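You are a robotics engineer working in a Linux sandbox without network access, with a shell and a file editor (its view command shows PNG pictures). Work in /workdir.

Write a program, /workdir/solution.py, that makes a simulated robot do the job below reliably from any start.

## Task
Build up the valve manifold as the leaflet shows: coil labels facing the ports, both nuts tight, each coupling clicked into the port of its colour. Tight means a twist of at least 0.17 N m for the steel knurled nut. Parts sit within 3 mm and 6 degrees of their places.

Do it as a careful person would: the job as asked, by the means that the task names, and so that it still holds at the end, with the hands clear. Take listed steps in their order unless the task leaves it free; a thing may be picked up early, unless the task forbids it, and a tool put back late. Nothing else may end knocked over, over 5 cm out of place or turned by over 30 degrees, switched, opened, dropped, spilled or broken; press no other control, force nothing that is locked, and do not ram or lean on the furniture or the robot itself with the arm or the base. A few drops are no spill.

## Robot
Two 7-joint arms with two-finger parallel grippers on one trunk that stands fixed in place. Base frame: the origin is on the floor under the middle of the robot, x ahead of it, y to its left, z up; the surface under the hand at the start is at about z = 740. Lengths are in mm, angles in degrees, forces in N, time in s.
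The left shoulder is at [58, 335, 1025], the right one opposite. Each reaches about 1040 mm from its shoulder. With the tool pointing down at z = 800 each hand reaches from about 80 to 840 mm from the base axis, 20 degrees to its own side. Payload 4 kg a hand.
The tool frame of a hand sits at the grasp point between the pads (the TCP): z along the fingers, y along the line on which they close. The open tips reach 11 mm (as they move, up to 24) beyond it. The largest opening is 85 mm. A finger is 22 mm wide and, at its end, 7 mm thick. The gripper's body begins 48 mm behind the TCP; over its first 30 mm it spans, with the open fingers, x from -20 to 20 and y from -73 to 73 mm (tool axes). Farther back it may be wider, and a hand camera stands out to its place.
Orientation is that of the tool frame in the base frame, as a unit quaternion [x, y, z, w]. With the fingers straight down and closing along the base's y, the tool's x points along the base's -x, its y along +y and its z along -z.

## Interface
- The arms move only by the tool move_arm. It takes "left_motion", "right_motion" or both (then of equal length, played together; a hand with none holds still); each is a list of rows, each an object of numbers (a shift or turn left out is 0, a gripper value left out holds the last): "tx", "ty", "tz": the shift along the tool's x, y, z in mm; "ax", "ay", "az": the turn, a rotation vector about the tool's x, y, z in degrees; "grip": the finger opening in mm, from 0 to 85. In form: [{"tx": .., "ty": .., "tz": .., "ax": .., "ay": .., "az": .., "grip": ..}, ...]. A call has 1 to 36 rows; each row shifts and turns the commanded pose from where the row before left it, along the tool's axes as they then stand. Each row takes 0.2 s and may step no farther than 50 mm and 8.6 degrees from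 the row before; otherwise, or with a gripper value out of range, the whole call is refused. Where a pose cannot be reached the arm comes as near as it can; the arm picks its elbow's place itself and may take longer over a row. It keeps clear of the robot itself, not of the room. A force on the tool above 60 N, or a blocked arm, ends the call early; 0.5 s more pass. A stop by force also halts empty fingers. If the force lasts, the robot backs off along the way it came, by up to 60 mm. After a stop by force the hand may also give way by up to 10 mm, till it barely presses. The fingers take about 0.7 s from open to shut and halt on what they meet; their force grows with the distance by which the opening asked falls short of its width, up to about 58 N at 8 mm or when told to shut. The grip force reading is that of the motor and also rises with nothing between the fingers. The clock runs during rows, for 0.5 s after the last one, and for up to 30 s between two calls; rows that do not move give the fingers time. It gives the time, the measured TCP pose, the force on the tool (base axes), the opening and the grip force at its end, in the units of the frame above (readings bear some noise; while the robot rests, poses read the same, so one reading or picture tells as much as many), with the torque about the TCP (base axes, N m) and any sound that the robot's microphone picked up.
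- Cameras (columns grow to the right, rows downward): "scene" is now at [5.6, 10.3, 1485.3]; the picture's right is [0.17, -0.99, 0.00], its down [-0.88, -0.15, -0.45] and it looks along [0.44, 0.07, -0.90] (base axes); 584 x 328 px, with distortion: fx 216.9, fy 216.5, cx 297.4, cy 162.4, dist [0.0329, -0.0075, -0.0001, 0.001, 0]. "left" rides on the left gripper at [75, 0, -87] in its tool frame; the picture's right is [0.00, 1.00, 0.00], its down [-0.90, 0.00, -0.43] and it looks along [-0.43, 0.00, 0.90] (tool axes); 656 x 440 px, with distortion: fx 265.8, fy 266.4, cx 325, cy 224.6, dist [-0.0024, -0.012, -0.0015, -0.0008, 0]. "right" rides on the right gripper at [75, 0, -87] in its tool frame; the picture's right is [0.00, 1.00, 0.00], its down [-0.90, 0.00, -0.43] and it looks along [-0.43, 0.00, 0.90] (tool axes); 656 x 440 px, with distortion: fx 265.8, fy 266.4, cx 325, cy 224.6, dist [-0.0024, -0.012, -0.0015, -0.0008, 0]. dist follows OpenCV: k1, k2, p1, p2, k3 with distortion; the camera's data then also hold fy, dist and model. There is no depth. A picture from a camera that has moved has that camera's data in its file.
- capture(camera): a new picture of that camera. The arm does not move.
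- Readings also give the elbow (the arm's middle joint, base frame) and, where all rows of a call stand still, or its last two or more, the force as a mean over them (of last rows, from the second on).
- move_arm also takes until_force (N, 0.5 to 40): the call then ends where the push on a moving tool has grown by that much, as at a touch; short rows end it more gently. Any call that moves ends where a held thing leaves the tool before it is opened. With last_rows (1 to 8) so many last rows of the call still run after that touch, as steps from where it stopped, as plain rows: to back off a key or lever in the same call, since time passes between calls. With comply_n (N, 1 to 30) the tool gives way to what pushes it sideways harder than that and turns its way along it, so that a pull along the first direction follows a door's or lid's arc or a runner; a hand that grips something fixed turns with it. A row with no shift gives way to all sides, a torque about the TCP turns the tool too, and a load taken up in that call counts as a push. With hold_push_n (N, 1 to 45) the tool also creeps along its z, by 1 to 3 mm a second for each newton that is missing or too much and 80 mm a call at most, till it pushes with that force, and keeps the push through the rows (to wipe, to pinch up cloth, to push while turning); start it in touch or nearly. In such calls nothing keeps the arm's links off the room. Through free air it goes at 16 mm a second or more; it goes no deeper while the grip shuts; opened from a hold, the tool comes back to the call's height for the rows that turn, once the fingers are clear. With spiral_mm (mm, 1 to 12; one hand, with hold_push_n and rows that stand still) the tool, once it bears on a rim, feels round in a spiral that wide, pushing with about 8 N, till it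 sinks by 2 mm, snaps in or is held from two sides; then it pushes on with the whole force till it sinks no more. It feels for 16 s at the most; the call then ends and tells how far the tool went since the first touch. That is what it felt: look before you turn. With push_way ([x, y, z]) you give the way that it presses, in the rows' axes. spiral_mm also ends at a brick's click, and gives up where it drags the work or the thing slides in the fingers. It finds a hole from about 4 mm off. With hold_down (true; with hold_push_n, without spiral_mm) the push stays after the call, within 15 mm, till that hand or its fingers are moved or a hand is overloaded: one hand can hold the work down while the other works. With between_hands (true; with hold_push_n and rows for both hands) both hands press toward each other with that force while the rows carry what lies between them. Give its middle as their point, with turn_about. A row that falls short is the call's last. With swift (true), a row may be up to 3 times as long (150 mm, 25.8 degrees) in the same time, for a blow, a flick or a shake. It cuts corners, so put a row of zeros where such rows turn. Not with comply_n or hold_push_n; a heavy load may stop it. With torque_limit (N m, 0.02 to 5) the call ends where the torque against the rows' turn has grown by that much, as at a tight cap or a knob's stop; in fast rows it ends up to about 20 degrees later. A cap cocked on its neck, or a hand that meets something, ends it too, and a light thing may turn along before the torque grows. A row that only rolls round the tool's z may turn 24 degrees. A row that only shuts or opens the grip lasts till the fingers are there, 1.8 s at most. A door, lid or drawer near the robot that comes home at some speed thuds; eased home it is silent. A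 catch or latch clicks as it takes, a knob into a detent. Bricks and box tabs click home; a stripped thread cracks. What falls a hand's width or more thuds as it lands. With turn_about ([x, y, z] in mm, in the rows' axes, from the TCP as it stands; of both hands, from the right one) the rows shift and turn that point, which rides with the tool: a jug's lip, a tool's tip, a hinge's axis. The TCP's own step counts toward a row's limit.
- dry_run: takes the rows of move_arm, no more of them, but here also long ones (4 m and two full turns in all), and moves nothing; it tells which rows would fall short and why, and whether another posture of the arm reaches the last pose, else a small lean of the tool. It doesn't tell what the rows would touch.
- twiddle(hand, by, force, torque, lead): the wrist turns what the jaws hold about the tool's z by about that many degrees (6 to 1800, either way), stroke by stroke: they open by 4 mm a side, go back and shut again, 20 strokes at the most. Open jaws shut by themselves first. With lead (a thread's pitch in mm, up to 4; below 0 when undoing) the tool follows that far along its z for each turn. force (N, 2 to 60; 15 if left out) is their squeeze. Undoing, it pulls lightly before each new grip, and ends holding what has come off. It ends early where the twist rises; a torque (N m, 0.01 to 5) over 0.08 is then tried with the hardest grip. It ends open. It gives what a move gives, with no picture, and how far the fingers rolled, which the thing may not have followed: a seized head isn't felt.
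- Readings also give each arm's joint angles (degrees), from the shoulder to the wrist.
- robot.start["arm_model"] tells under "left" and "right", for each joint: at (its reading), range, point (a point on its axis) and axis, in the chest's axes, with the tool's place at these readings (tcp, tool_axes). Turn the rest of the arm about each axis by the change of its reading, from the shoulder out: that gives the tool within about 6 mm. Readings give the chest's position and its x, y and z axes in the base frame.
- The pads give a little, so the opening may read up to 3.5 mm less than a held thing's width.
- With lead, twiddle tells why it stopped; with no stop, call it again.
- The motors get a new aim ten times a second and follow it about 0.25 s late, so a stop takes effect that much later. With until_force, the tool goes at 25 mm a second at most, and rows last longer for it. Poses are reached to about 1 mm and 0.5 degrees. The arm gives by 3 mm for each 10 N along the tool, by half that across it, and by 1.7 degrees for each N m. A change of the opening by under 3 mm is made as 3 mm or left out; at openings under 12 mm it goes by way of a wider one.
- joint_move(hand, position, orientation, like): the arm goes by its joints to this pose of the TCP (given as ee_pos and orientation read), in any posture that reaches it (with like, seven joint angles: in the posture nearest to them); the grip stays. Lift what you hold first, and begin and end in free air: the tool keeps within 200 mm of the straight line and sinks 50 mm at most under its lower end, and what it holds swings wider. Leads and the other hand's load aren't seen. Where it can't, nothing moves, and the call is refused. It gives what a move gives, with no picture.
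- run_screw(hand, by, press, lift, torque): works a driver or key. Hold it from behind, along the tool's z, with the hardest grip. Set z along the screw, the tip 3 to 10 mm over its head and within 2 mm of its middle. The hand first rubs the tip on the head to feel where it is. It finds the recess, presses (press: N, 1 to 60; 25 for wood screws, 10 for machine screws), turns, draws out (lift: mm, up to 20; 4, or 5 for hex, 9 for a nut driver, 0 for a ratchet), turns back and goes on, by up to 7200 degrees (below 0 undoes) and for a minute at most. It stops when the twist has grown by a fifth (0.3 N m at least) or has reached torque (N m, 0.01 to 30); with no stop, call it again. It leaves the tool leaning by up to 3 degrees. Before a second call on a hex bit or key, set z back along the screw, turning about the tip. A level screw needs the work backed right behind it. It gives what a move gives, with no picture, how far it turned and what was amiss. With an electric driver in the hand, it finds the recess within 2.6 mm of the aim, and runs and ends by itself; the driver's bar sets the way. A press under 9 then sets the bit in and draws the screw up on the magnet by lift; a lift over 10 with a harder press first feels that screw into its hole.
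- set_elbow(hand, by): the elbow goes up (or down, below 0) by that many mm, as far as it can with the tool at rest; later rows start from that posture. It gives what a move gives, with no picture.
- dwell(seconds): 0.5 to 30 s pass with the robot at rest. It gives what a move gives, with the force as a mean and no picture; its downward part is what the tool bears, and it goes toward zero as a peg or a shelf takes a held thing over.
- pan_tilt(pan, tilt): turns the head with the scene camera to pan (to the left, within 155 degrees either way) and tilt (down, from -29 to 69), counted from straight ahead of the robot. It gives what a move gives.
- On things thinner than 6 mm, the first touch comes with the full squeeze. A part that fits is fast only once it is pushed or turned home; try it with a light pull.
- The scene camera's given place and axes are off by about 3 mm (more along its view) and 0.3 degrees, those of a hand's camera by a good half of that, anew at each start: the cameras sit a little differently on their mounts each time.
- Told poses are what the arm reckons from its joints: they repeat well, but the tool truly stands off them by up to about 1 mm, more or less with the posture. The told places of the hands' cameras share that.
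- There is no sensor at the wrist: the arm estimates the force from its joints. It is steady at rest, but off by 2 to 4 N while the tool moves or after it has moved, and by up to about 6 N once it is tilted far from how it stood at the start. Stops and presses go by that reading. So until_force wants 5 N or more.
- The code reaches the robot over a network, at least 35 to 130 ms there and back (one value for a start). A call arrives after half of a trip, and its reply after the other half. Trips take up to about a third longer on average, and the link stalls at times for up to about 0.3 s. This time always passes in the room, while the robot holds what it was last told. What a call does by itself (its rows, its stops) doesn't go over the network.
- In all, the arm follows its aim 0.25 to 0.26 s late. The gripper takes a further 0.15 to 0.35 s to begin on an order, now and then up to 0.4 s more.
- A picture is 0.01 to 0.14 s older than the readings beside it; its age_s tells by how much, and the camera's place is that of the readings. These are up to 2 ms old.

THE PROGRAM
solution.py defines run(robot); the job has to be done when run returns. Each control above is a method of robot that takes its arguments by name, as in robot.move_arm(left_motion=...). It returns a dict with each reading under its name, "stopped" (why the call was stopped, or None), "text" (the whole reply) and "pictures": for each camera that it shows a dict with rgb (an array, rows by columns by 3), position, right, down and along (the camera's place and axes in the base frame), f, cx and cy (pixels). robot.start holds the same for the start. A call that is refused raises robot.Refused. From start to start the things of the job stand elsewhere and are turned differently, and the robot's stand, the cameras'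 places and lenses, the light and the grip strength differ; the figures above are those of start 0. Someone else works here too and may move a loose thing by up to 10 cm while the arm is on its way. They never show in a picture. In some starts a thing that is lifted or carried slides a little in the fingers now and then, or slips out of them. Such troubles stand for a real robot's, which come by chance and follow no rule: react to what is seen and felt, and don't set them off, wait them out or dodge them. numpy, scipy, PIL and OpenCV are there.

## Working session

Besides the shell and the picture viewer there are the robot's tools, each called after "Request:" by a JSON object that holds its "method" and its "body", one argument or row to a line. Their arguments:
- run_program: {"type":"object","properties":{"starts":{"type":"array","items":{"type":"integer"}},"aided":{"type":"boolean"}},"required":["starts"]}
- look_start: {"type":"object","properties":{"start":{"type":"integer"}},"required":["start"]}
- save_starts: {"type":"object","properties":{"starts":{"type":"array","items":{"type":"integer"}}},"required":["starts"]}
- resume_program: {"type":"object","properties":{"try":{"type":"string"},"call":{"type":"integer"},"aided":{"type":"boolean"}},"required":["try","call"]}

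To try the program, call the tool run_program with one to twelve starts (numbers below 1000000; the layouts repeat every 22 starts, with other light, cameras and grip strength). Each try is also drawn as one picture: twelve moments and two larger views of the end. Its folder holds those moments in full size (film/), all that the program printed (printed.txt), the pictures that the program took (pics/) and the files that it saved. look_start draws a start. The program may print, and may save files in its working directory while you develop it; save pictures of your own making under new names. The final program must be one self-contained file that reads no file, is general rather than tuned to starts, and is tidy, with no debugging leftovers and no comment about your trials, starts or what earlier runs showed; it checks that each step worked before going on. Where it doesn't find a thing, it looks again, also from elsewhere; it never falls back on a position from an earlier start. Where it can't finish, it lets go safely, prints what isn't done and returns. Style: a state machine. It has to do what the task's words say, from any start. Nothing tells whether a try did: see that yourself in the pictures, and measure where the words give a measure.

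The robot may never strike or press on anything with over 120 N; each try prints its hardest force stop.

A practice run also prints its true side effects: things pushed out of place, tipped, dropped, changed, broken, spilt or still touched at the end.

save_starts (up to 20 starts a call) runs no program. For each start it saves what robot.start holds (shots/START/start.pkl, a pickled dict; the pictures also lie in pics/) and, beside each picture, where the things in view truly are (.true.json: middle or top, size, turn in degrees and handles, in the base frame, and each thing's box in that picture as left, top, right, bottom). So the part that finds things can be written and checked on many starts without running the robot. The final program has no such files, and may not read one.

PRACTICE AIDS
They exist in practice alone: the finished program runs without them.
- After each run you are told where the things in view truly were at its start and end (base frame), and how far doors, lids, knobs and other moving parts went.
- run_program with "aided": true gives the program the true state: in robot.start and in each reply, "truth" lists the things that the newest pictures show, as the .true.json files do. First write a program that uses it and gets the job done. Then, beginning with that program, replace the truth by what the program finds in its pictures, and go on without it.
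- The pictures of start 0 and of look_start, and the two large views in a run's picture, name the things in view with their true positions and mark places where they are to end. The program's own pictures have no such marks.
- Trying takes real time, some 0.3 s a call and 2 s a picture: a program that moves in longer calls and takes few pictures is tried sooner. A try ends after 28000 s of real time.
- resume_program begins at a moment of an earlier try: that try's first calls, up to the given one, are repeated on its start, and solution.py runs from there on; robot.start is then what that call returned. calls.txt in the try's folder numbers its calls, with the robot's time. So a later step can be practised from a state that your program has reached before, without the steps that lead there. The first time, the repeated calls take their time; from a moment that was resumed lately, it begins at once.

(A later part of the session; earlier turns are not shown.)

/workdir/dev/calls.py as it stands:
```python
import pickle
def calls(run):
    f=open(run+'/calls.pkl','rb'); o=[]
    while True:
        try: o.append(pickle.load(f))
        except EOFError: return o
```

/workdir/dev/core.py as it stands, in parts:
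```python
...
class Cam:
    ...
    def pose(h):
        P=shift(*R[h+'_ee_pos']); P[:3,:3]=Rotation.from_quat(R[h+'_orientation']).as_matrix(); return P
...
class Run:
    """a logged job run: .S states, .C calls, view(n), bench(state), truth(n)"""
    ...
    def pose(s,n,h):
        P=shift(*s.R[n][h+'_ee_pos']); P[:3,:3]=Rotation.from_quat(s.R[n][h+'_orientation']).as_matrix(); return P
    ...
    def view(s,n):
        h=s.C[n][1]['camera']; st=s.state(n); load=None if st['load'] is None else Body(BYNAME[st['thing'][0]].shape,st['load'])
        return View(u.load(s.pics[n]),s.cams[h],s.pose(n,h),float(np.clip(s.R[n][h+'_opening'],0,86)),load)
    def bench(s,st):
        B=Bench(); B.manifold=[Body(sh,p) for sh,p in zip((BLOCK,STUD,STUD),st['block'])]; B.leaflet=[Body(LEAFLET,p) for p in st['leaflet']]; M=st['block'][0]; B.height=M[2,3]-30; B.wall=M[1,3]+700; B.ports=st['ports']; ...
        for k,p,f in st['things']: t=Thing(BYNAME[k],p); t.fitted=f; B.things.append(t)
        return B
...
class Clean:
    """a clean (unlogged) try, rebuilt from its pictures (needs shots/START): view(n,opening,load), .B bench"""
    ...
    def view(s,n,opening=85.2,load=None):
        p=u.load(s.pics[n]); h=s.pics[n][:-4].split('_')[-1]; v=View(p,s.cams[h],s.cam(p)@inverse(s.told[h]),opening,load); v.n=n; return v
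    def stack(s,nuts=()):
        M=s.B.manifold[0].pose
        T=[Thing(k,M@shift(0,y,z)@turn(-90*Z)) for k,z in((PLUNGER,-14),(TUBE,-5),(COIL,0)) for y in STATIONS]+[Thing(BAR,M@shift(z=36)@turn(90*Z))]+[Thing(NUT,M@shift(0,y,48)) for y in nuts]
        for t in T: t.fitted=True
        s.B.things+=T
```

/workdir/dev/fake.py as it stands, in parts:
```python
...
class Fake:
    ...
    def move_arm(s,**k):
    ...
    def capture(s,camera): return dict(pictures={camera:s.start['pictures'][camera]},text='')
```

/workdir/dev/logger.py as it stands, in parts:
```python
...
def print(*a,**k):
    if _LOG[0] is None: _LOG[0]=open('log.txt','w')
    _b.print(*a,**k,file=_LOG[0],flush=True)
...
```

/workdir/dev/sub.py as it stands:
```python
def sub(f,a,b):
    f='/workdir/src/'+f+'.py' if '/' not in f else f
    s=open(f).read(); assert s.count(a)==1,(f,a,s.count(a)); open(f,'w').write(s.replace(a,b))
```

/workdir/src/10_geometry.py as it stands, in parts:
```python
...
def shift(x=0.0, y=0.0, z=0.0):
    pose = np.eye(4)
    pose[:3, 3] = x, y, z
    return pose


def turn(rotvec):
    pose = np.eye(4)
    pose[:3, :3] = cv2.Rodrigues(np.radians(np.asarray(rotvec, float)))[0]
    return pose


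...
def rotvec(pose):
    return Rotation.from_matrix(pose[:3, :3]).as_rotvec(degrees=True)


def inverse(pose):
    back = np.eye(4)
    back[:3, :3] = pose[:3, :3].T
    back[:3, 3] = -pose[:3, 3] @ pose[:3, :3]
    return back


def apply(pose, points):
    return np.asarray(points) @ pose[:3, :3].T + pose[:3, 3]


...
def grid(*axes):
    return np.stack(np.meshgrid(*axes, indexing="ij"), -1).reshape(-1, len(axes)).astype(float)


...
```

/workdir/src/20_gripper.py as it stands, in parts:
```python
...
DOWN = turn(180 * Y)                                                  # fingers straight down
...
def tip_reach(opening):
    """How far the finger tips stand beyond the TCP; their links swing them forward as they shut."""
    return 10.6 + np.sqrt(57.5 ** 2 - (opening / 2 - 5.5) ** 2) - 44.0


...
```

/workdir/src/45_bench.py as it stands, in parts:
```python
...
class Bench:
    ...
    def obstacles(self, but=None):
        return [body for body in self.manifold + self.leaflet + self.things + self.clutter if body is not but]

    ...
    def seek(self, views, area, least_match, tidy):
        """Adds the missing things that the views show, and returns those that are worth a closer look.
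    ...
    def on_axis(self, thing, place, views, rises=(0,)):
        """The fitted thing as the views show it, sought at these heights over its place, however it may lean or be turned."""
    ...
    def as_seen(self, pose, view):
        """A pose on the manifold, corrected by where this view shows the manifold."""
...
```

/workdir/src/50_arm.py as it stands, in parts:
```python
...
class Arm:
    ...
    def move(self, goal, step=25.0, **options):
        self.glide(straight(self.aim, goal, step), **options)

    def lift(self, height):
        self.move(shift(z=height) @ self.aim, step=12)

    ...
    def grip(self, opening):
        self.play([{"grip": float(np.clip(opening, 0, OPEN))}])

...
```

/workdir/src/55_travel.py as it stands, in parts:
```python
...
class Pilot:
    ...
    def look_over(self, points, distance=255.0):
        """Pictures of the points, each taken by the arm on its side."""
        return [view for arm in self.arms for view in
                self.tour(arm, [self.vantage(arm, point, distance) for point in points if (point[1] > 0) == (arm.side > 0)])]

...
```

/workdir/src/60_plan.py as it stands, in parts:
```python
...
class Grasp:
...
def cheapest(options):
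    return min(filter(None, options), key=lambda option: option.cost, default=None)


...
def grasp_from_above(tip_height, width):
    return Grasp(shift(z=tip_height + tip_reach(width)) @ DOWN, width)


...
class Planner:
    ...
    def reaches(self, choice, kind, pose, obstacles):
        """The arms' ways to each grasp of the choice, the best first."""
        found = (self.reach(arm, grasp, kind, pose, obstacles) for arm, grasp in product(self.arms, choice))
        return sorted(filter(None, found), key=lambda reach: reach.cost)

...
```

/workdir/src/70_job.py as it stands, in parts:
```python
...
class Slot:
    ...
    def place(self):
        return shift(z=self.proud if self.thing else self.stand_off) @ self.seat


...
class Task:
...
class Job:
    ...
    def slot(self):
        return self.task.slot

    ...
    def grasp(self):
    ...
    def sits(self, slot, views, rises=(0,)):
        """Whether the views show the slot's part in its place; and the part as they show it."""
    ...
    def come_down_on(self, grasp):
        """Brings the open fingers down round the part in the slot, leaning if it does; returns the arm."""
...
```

Request:
{"method": "resume_program", "body": {
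  "try": "035_start412",
  "call": 253,
  "aided": true
}}

```text
start 412: the program ran to its end; ended at 469 s after 8 calls; force stops 0; side effects: none; picture: runs/038_start412/film.png
truly, at the start (base frame, mm): valve plunger middle [462.0, 4.0, 758.0], turned -118.0 degrees; brass core tube middle [644.0, 6.0, 765.0], turned -16.0 degrees; black solenoid coil middle [367.0, -496.0, 758.0], turned 140.0 degrees; valve plunger middle [685.0, 45.0, 758.0], turned 118.0 degrees; brass core tube middle [788.0, -26.0, 765.0], turned 170.0 degrees; black solenoid coil middle [494.0, -384.0, 758.0], turned 137.0 degrees; valve plunger middle [677.0, 157.0, 758.0], turned 179.0 degrees; brass core tube middle [479.0, -308.0, 765.0], turned 130.0 degrees; black solenoid coil middle [686.0, -352.0, 758.0], turned -18.0 degrees; red clamp bar middle [691.0, -192.0, 746.0], turned 80.0 degrees; blue outlet coupling middle [356.0, 63.0, 748.0], turned 12.0 degrees; red outlet coupling middle [710.0, -37.0, 748.0], turned 124.0 degrees; green outlet coupling middle [736.0, 50.0, 748.0], turned -76.0 degrees; steel knurled nut middle [508.0, -260.0, 748.0], turned 120.0 degrees; steel knurled nut middle [778.0, -192.0, 748.0], turned 143.0 degrees; valve parts holder middle [555.0, 45.0, 749.0], turned -90.0 degrees
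truly, at the end (base frame, mm): brass core tube middle [617.0, -210.0, 790.0], turned -46.0 degrees; black solenoid coil middle [624.0, -265.0, 788.0], turned -90.0 degrees; brass core tube middle [617.0, -264.0, 790.0], turned 51.0 degrees; black solenoid coil middle [624.0, -156.0, 788.0], turned -90.0 degrees; brass core tube middle [617.0, -156.0, 790.0], turned 144.0 degrees; black solenoid coil middle [624.0, -210.0, 788.0], turned -90.0 degrees; red clamp bar middle [617.0, -210.0, 812.0], turned 90.0 degrees; blue outlet coupling middle [356.0, 63.0, 748.0], turned 12.0 degrees; red outlet coupling middle [710.0, -37.0, 748.0], turned 124.0 degrees; green outlet coupling middle [736.0, 50.0, 748.0], turned -76.0 degrees; steel knurled nut middle [508.0, -260.0, 748.0], turned 120.0 degrees; steel knurled nut middle [778.0, -192.0, 748.0], turned 143.0 degrees; valve parts holder middle [555.0, 45.0, 749.0], turned -90.0 degrees; manifold leaflet middle [936.0, -124.0, 873.0], turned -95.0 degrees
{'ee_pos': [616.7, -210.2, 834.9], 'orientation': [0.708, 0.706, -0.001, 0.002], 'opening': 26.0, 'contact_force': [2.9, -0.3, 0.1], 'ft_torque': [0.15, 0.47, 0.07]} stopped in row 19 (right hand): the force on the tool changed by as much as was asked; the commanded pose now lies on the row's line, as far along as the tool got
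[('coil', [624.0, -264.0, 788.0], -90.0, 0), ('coil', [624.0, -155.0, 788.0], -90.0, 0), ('coil', [624.0, -209.0, 788.0], -90.0, 0), (' bar', [617.0, -210.0, 812.0], 90.0, 0)]
{'ee_pos': [616.7, -210.1, 834.9], 'orientation': [0.708, 0.706, -0.001, 0.002], 'opening': 26.0, 'contact_force': [2.7, -0.1, 0.7], 'ft_torque': [-0.04, 0.51, 0.0]} None
[('coil', [624.0, -264.0, 788.0], -90.0, 0), ('coil', [624.0, -155.0, 788.0], -90.0, 0), ('coil', [624.0, -209.0, 788.0], -90.0, 0), (' bar', [617.0, -210.0, 812.0], 90.0, 0)]
{'ee_pos': [616.4, -210.8, 834.9], 'orientation': [0.707, 0.707, -0.001, -0.001], 'opening': 34.3, 'contact_force': [1.3, -0.3, 2.0], 'ft_torque': [0.05, 0.25, -0.07]} None
[('coil', [624.0, -265.0, 788.0], -90.0, 0), ('coil', [624.0, -156.0, 788.0], -90.0, 0), ('coil', [624.0, -210.0, 788.0], -90.0, 0), (' bar', [617.0, -210.0, 812.0], 90.0, 0)]
{'ee_pos': [616.0, -210.7, 895.1], 'orientation': [0.707, 0.707, -0.001, -0.001], 'opening': 34.3, 'contact_force': [1.2, -0.9, 1.9], 'ft_torque': [0.17, 0.33, -0.06]} None
[('coil', [624.0, -265.0, 788.0], -90.0, 0), ('coil', [624.0, -156.0, 788.0], -90.0, 0), ('coil', [624.0, -210.0, 788.0], -90.0, 0), (' bar', [617.0, -210.0, 812.0], 90.0, 0)]
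```

```bash
cd /workdir && cat > solution.py <<'EOF'
def run(robot):
    def show(r):
        print({k[6:]: r[k] for k in ("right_ee_pos", "right_orientation", "right_opening", "right_contact_force", "right_ft_torque") if k in r}, r.get("stopped"))
        r = robot.capture(camera="scene")
        print([(t["name"][-4:], t["centre"], t["yaw"], t["tilt"]) for t in r["truth"] if "coil" in t["name"] or "bar" in t["name"]])
    show(robot.start)
    robot.capture(camera="right")
    show(robot.move_arm(right_motion=[{"tz": -12}] * 5))
EOF
```

```text
(no output)
```

Request:
{"method": "resume_program", "body": {
  "try": "035_start412",
  "call": 255,
  "aided": true
}}

```text
start 412: the program ran to its end; ended at 470 s after 4 calls; force stops 0; side effects: none; picture: runs/039_start412/film.png
truly, at the start (base frame, mm): valve plunger middle [462.0, 4.0, 758.0], turned -118.0 degrees; brass core tube middle [644.0, 6.0, 765.0], turned -16.0 degrees; black solenoid coil middle [367.0, -496.0, 758.0], turned 140.0 degrees; valve plunger middle [685.0, 45.0, 758.0], turned 118.0 degrees; brass core tube middle [788.0, -26.0, 765.0], turned 170.0 degrees; black solenoid coil middle [494.0, -384.0, 758.0], turned 137.0 degrees; valve plunger middle [677.0, 157.0, 758.0], turned 179.0 degrees; brass core tube middle [479.0, -308.0, 765.0], turned 130.0 degrees; black solenoid coil middle [686.0, -352.0, 758.0], turned -18.0 degrees; red clamp bar middle [691.0, -192.0, 746.0], turned 80.0 degrees; blue outlet coupling middle [356.0, 63.0, 748.0], turned 12.0 degrees; red outlet coupling middle [710.0, -37.0, 748.0], turned 124.0 degrees; green outlet coupling middle [736.0, 50.0, 748.0], turned -76.0 degrees; steel knurled nut middle [508.0, -260.0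, 748.0], turned 120.0 degrees; steel knurled nut middle [778.0, -192.0, 748.0], turned 143.0 degrees; valve parts holder middle [555.0, 45.0, 749.0], turned -90.0 degrees
truly, at the end (base frame, mm): brass core tube middle [617.0, -210.0, 790.0], turned -46.0 degrees; black solenoid coil middle [623.0, -266.0, 788.0], turned -110.0 degrees; brass core tube middle [617.0, -264.0, 790.0], turned 38.0 degrees; black solenoid coil middle [624.0, -156.0, 788.0], turned -90.0 degrees; brass core tube middle [617.0, -156.0, 790.0], turned 143.0 degrees; black solenoid coil middle [624.0, -210.0, 788.0], turned -90.0 degrees; red clamp bar middle [616.0, -210.0, 812.0], turned 90.0 degrees; blue outlet coupling middle [356.0, 63.0, 748.0], turned 12.0 degrees; red outlet coupling middle [710.0, -37.0, 748.0], turned 124.0 degrees; green outlet coupling middle [736.0, 50.0, 748.0], turned -76.0 degrees; steel knurled nut middle [508.0, -260.0, 748.0], turned 120.0 degrees; steel knurled nut middle [778.0, -192.0, 748.0], turned 143.0 degrees; valve parts holder middle [555.0, 45.0, 749.0], turned -90.0 degrees; manifold leaflet middle [936.0, -124.0, 873.0], turned -95.0 degrees
{'ee_pos': [616.5, -210.8, 834.8], 'orientation': [0.707, 0.707, -0.001, -0.001], 'opening': 34.3, 'contact_force': [2.2, -0.1, -0.6], 'ft_torque': [0.05, 0.31, -0.08]} None
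[('coil', [623.0, -266.0, 788.0], -110.0, 0), ('coil', [624.0, -156.0, 788.0], -90.0, 0), ('coil', [624.0, -210.0, 788.0], -90.0, 0), (' bar', [616.0, -210.0, 812.0], 90.0, 0)]
{'ee_pos': [616.1, -211.2, 895.1], 'orientation': [0.707, 0.707, -0.001, -0.001], 'opening': 34.3, 'contact_force': [1.1, 0.8, -0.1], 'ft_torque': [-0.13, 0.31, -0.15]} None
[('coil', [623.0, -266.0, 788.0], -110.0, 0), ('coil', [624.0, -156.0, 788.0], -90.0, 0), ('coil', [624.0, -210.0, 788.0], -90.0, 0), (' bar', [616.0, -210.0, 812.0], 90.0, 0)]
```

```bash
cd /workdir && cat > dev/e_coil.py <<'EOF'
from sub import sub
sub('60_plan','''def grasp_from_above(tip_height, width):
    return Grasp(shift(z=tip_height + tip_reach(width)) @ DOWN, width)


PLUNGER_GRASP = grasp_from_above(22, 10)
''','''def grasp_from_above(tip_height, width, play=8.0):
    return Grasp(shift(z=tip_height + tip_reach(width)) @ DOWN, width, play=play)


SQUARING_GRASPS = {PLUNGER: grasp_from_above(22, 10), COIL: grasp_from_above(30, 36, play=16)}
''')
sub('70_job','''        self.tasks += [Task("fit", slot, self.choose) for slot in stack]
''','''        self.tasks += [Task("fit", slot, self.choose) for slot in stack]
        self.tasks += [Task("square up", slot, self.check_coil) for slot in stack if slot.kind is COIL]
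''')
sub('70_job','''        """Stands a plunger upright that is wedged aslant in its seat."""
        arm = self.come_down_on(PLUNGER_GRASP)
''','''        """Rights a plunger that is wedged aslant in its seat, or a coil that has turned on its tube."""
        arm = self.come_down_on(SQUARING_GRASPS[self.slot.kind])
''')
sub('70_job','''    # -- fastening
''','''    def check_coil(self):
        """A coil may turn as the bar settles on it."""
        views = self.pilot.look_over(apply(self.slot.seat, grid((-30, 30), [PORT_X], [20])), 200)
        return self.next_task if self.sits(self.slot, views)[0] or self.task.hitches > 2 else self.straighten

    # -- fastening
''')
sub('70_job','''        for slot in self.slots:
            if slot.kind not in (PLUNGER, TUBE) and not self.sits(slot, views)[0]:
                print(f"A {slot.kind.name} does not seem to sit in its place.")
        return self.next_task
''','''        amiss = [slot for slot in self.slots if slot.kind not in (PLUNGER, TUBE) and not self.sits(slot, views)[0]]
        for task in self.tasks:
            task.done = task.slot not in amiss
        return self.finish
''')
EOF
python3 dev/e_coil.py; cat src/55_travel.py | sed -n 110,175p; cat src/20_gripper.py
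```

```text
            pose = shift(z=20) @ way[-1]
            lean, spin = lean_and_spin(pose)
            steps = (pose, shift(*-12 * unit(kinematics.wrist(pose) * (1, 1, 0))) @ pose,
                     tool_pose(pose[:3, 3], unit(lean) * max(0, norm(lean) - 6), spin))
            options = [(kinematics.strain(after) + 0.2 * (step is not pose), after, step)
                       for step in steps for after in [kinematics.follow(joints, [step])] if after is not None]
            if not options:
                break
            _, joints, pose = min(options, key=lambda option: option[0])
            way.append(pose)
        return way, joints

    def change_posture(self, arm, goal, posture, load, grip):
        """Goes up, swings by the joints (past a pose near the shoulder if need be) and comes down."""
        up, first = self.climb(arm, arm.joints, arm.aim)
        down, last = self.climb(arm, posture, goal)
        near = tool_pose((440, 220 * arm.side, self.bench.height + 270), 0 * Z, 160 * arm.side)
        arm.glide(up, grip=grip)
        if self.can_swing(arm, first, last, load):
            with suppress(Refusal):
                arm.swing(down[-1], last)
        if max(gap(arm.pose, down[-1])) > 10:
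            arm.swing(near, arm.kinematics.posture(near)[1])
            arm.swing(down[-1], last)
        arm.glide(down[::-1])

    def vantage(self, arm, point, distance, spin=None):
        """The nearest and least leaning pose from which the arm's camera sees the point past its fingers, or None."""
        bearing = heading(point - arm.kinematics.shoulder)
        spin = bearing + 30 * arm.side if spin is None else spin
        for farther, lean in product((0, 30, 60), (0, 15, 30, 45)):
            facing = tool_pose(point, apply(turn(bearing * Z), -lean * Y), spin)
            pose = facing @ shift(*-MOUNT[:3, 3] - (distance + farther) * unit(Z - 0.27 * X))
            if arm.kinematics.posture(pose)[0] < 1.5 and self.is_clear(arm, [pose]):
                return pose
        return None

    def tour(self, arm, poses):
        """Pictures from the poses, the nearest one next."""
        poses, views = [pose for pose in poses if pose is not None], []
        while poses:
            self.travel(arm, poses.pop(np.argmin([gap(arm.aim, pose)[0] for pose in poses])), grip=OPEN)
            views.append(arm.look())
        return views

    def look_over(self, points, distance=255.0):
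        """Pictures of the points, each taken by the arm on its side."""
        return [view for arm in self.arms for view in
                self.tour(arm, [self.vantage(arm, point, distance) for point in points if (point[1] > 0) == (arm.side > 0)])]

    def look_round(self, thing, distance=160.0):
        """Four close pictures of a thing by one camera: two from either end, or from a coil's label and its back."""
        options, (axis, spread) = [], (thing.pose[:3, 1], 110) if thing.kind is COIL else (thing.pose[:3, 2], 75)
        for arm, half_turn in product(self.arms, (0, 180)):
            spin = half_turn + (heading(axis) + 90 if abs(axis[2]) < 0.9 else 45 * arm.side)
            points = thing.middle + apply(turn(spin * Z), grid((-10, 45), (-spread, spread), [0]))
            poses = [self.vantage(arm, point, distance, spin) for point in points]
            cost = sum(20 if pose is None else arm.kinematics.posture(pose)[0] + (pose[2, 3] - thing.middle[2]) / 30
                       + gap(arm.aim, pose)[0] / 1000 for pose in poses)
            options.append((cost, arm, poses))
        return self.tour(*min(options, key=lambda option: option[0])[1:])


# ---------------------------------------------------------------- the gripper

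DOWN = turn(180 * Y)                                                  # fingers straight down
MOUNT = shift(75, 0, -87.3) @ turn(-25.5 * Y) @ turn(90 * Z)          # a hand's camera, as drawn
CAMERA_CORNER = np.array([104, 0, -77])
PAD_HALF_WIDTH = 11.0
PAD_CORNERS = np.outer((-1, 1), PAD_HALF_WIDTH * X)                   # from the middle of the tips
OPEN = 85.0


def tip_reach(opening):
    """How far the finger tips stand beyond the TCP; their links swing them forward as they shut."""
    return 10.6 + np.sqrt(57.5 ** 2 - (opening / 2 - 5.5) ** 2) - 44.0


@lru_cache(maxsize=None)
def gripper_shape(opening):
    tip, inner = tip_reach(opening), opening / 2
    shape = Shape(spacing=2.5)
    for side in (-1, 1):
        for width, profile in (
                (PAD_HALF_WIDTH, [(inner, tip), (inner + 7, tip), (inner + 7, tip - 37), (inner, tip - 37)]),
                (10, [(inner + 7, tip - 6), (inner + 11.5, tip - 6), (inner + 14, tip - 37), (inner + 7, tip - 37)]),
                (20, [(inner, tip - 36), (inner + 14, tip - 35), (inner + 31, tip - 42), (67, tip - 85), (67, -96),
                      (4, -96)])):
            shape.prism(*[[(x, side * y, z) for y, z in profile] for x in (-width, width)])
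    shape.spacing = 5.0
    shape.block((-20, 20), (-30, 30), (-96, -48)).post(41, (-310, -92), rims=())
    shape.block((-54, -30), (-19, 19), (-120, -77)).block((58, 104), (-16, 16), (-125, -77))
    return shape.block((38, 93), (-50, 50), (-160, -130))


@lru_cache(maxsize=None)
def finger_shape(opening):
    """The part of the gripper that hides things from its own camera."""
    shape = Shape(spacing=5.0)
    for corners in gripper_shape(opening).corners[:7]:
        shape.prism(*np.split(corners, 2))
    return shape


def pad_shape(opening):
    """The two pads, with the edges that the hand's camera sees."""
    tip, inner = tip_reach(opening), opening / 2
    shape = Shape()
    for side in (-1, 1):
        shape.block((-PAD_HALF_WIDTH, PAD_HALF_WIDTH), (side * inner, side * (inner + 6.5)), (tip - 37.4, tip - 2.5))
        for edge in (((-11, 0, -7), (-11, 0, -36)), ((11, 6.5, -5), (11, 6.5, -36)), ((-5, 0, 0), (5, 0, 0)),
                     ((-11, 0.8, -37.3), (-11, 2.6, -37.3)), ((11, 2, -37.4), (11, 5.5, -37.4)),
                     ((10.2, 1, -2.5), (10.2, 5.5, -2.5))):
            a, b = np.add(edge, (0, inner, tip)) * (1, side, 1)
            shape.add_lines(np.linspace(a, b, 6), unit(b - a), X, X)
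    return shape
```

```bash
cd /workdir && cat > dev/e_coil2.py <<'EOF'
from sub import sub
sub('30_parts','looseness=(0, 0, 28)','looseness=(0, 0, 40)')
sub('70_job','''        return self.next_task if self.sits(self.slot, views)[0] or self.task.hitches > 2 else self.straighten
''','''        sits, part = self.sits(self.slot, views)
        if sits or part.match < FAIR_MATCH or self.task.hitches > 3:
            return self.next_task
        self.slot.thing.pose = part.pose
        return self.straighten
''')
sub('70_job','''part.pose[2, 3] < slot.seat[2, 3] + 7:
            return self.straighten
''','''part.pose[2, 3] < slot.seat[2, 3] + 7:
            thing.pose = part.pose
            return self.straighten
''')
sub('70_job','''    def come_down_on(self, grasp):
        """Brings the open fingers down round the part in the slot, leaning if it does; returns the arm."""
        slot = self.slot
        reach = cheapest(self.planner.reaches([grasp], slot.kind, slot.place, self.bench.obstacles(but=slot.thing)))
''','''    def come_down_on(self, grasp, lean=None):
        """Brings the open fingers down round the part in the slot, leaning if it does; returns the arm."""
        slot, choice = self.slot, [grasp, replace(grasp, hold=turn(180 * Z) @ grasp.hold)]
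        reach = cheapest(self.planner.reaches(choice, slot.kind, slot.place, self.bench.obstacles(but=slot.thing)))
''')
sub('70_job','''        lean = rotvec(inverse(place) @ self.bench.on_axis(slot.thing, place, [view]).pose)
''','''        if lean is None:
            lean = rotvec(inverse(place) @ self.bench.on_axis(slot.thing, place, [view]).pose)
''')
sub('70_job','''        arm = self.come_down_on(SQUARING_GRASPS[self.slot.kind])
        arm.grip(0)
        arm.move(self.reach.tool, step=4)
        arm.grip(self.reach.opening)
        arm.lift(HOVER)
''','''        slot = self.slot
        arm = self.come_down_on(SQUARING_GRASPS[slot.kind], rotvec(inverse(slot.place) @ slot.thing.pose))
        arm.grip(0)
        arm.move(self.reach.tool, step=4)
        arm.grip(self.reach.opening)
        arm.lift(HOVER)
        slot.thing.pose = slot.place
''')
EOF
python3 dev/e_coil2.py && cat > dev/t_coilcheck.py <<'EOF'
# coil yaw under the bar from two of the closing views
from core import *
def one(R,V,B,tag):
    o=[]
    for c in [t for t in B.things if t.kind is COIL]:
        y=min(STATIONS,key=lambda y:norm(apply(B.manifold[0].pose,(0,y,0))-c.pose[:3,3])); seat=B.manifold[0].pose@shift(0,y,0)@turn(-90*Z)
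        near=sorted(V,key=lambda v:norm(v.eye-c.middle))[:2]; pl=B.as_seen(seat,near[0]); p=B.on_axis(c,pl,near); o.append(f"{rotvec(inverse(pl)@p.pose)[2]:.1f}/{p.match:.2f}")
    print(tag,*o,end=' | ',flush=True)
R=Clean('035_start412'); R.stack(STUDS); one(R,[R.view(n) for n in sorted(R.pics)[-4:]],R.B,'412')
for run in sorted(glob.glob('runs/02[17]_start*')):
    R=Run(run)
    if sum(R.S[-1]['done'])>20: one(R,[R.view(n) for n in R.caps[-4:]],R.bench(R.S[-1]),run[-3:])
EOF
timeout 550 python3 dev/t_coilcheck.py
```

```text
412 -0.5/0.65 -0.7/0.67 -20.1/0.66 | 200 -0.7/0.65 -0.1/0.65 -1.3/0.76 | 201 0.5/0.68 -0.3/0.66 -0.1/0.61 | 202 0.4/0.65 -0.1/0.68 -0.8/0.70 | 203 -0.1/0.63 0.5/0.70 -0.6/0.78 | 204 -0.3/0.60 0.8/0.67 0.1/0.66 | 205 0.2/0.61 -0.4/0.64 0.1/0.65 | 206 -0.1/0.64 -0.2/0.65 -0.1/0.68 | 207 0.7/0.61 -0.0/0.63 -0.1/0.68 | 208 -0.1/0.65 0.5/0.69 -1.2/0.71 | 209 -0.3/0.72 -1.2/0.73 -0.6/0.67 | 210 0.8/0.62 -0.1/0.68 -0.3/0.68 | 211 0.4/0.64 0.3/0.75 -0.3/0.70 | 312 0.4/0.65 0.0/0.67 0.2/0.70 | 313 1.0/0.66 -0.1/0.65 0.4/0.66 | 314 -1.1/0.66 0.1/0.67 -0.7/0.66 | 316 0.2/0.60 0.3/0.55 0.1/0.67 | 317 0.7/0.66 0.5/0.65 -0.1/0.69 | 318 0.1/0.69 -0.0/0.65 0.0/0.69 | 319 -0.1/0.67 0.7/0.66 -0.7/0.69 | 320 0.5/0.64 0.3/0.67 -0.4/0.63 | 321 0.3/0.62 -0.8/0.64 -0.7/0.67 | 322 -0.9/0.61 0.4/0.62 0.0/0.66 | 323 0.2/0.67 -0.1/0.71 -0.4/0.72 | 
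```

```bash
cd /workdir && cat > dev/st_412.py <<'EOF'
from core import *
R=Clean('035_start412'); R.stack([]); B=R.B
B.seek([R.view(n) for n in sorted(R.pics)[:24]],B.area,FAIR_MATCH,True)
L=lambda p:np.round(p,6).tolist()
print('DEV_RESUME=',dict(block=[L(b.pose) for b in B.manifold],leaflet=[L(b.pose) for b in B.leaflet],ports=B.ports,things=[(t.kind.name,L(t.pose),t.fitted) for t in B.things],cams={h:L(c.pose) for h,c in R.cams.items()},aims=None,done=[True]*11,proud=[0]*10))
EOF
(cat src/*.py dev/logger.py; echo "DEV_STOP='nut'; DEV_SKIP_NUTS=0; DEV_DROP=0"; python3 dev/st_412.py; cat dev/x4.py) > solution.py; python3 -c "import solution"; grep -n "for name in" dev/x4.py | cut -c1-300
```

```text
(no output)
```

Request:
{"method": "resume_program", "body": {
  "try": "035_start412",
  "call": 257
}}

```text
start 412: the program ran to its end; ended at 501 s after 24 calls; force stops 0; side effects: none; picture: runs/040_start412/film.png
truly, at the start (base frame, mm): valve plunger middle [462.0, 4.0, 758.0], turned -118.0 degrees; brass core tube middle [644.0, 6.0, 765.0], turned -16.0 degrees; black solenoid coil middle [367.0, -496.0, 758.0], turned 140.0 degrees; valve plunger middle [685.0, 45.0, 758.0], turned 118.0 degrees; brass core tube middle [788.0, -26.0, 765.0], turned 170.0 degrees; black solenoid coil middle [494.0, -384.0, 758.0], turned 137.0 degrees; valve plunger middle [677.0, 157.0, 758.0], turned 179.0 degrees; brass core tube middle [479.0, -308.0, 765.0], turned 130.0 degrees; black solenoid coil middle [686.0, -352.0, 758.0], turned -18.0 degrees; red clamp bar middle [691.0, -192.0, 746.0], turned 80.0 degrees; blue outlet coupling middle [356.0, 63.0, 748.0], turned 12.0 degrees; red outlet coupling middle [710.0, -37.0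, 748.0], turned 124.0 degrees; green outlet coupling middle [736.0, 50.0, 748.0], turned -76.0 degrees; steel knurled nut middle [508.0, -260.0, 748.0], turned 120.0 degrees; steel knurled nut middle [778.0, -192.0, 748.0], turned 143.0 degrees; valve parts holder middle [555.0, 45.0, 749.0], turned -90.0 degrees
truly, at the end (base frame, mm): brass core tube middle [617.0, -210.0, 790.0], turned -46.0 degrees; black solenoid coil middle [623.0, -265.0, 788.0], turned -90.0 degrees; brass core tube middle [617.0, -264.0, 790.0], turned 38.0 degrees; black solenoid coil middle [624.0, -156.0, 788.0], turned -90.0 degrees; brass core tube middle [617.0, -156.0, 790.0], turned 143.0 degrees; black solenoid coil middle [624.0, -210.0, 788.0], turned -90.0 degrees; red clamp bar middle [616.0, -210.0, 812.0], turned 90.0 degrees; blue outlet coupling middle [356.0, 63.0, 748.0], turned 12.0 degrees; red outlet coupling middle [710.0, -37.0, 748.0], turned 124.0 degrees; green outlet coupling middle [736.0, 50.0, 748.0], turned -76.0 degrees; steel knurled nut middle [508.0, -260.0, 748.0], turned 120.0 degrees; steel knurled nut middle [778.0, -192.0, 748.0], turned 143.0 degrees; valve parts holder middle [555.0, 45.0, 749.0], turned -90.0 degrees; manifold leaflet middle [936.0, -124.0, 873.0], turned -95.0 degrees
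tasks left 13 hitches 1
```

```bash
cd /workdir && cat src/*.py > solution.py && cp solution.py solution_clean_041.py && rm -rf src_bak_041 && cp -r src src_bak_041 && python3 -c "import solution" && wc -l solution.py && python3 -m pyflakes solution.py 2>&1 | head
```

```text
2085 solution.py
python3.13: No module named pyflakes
```

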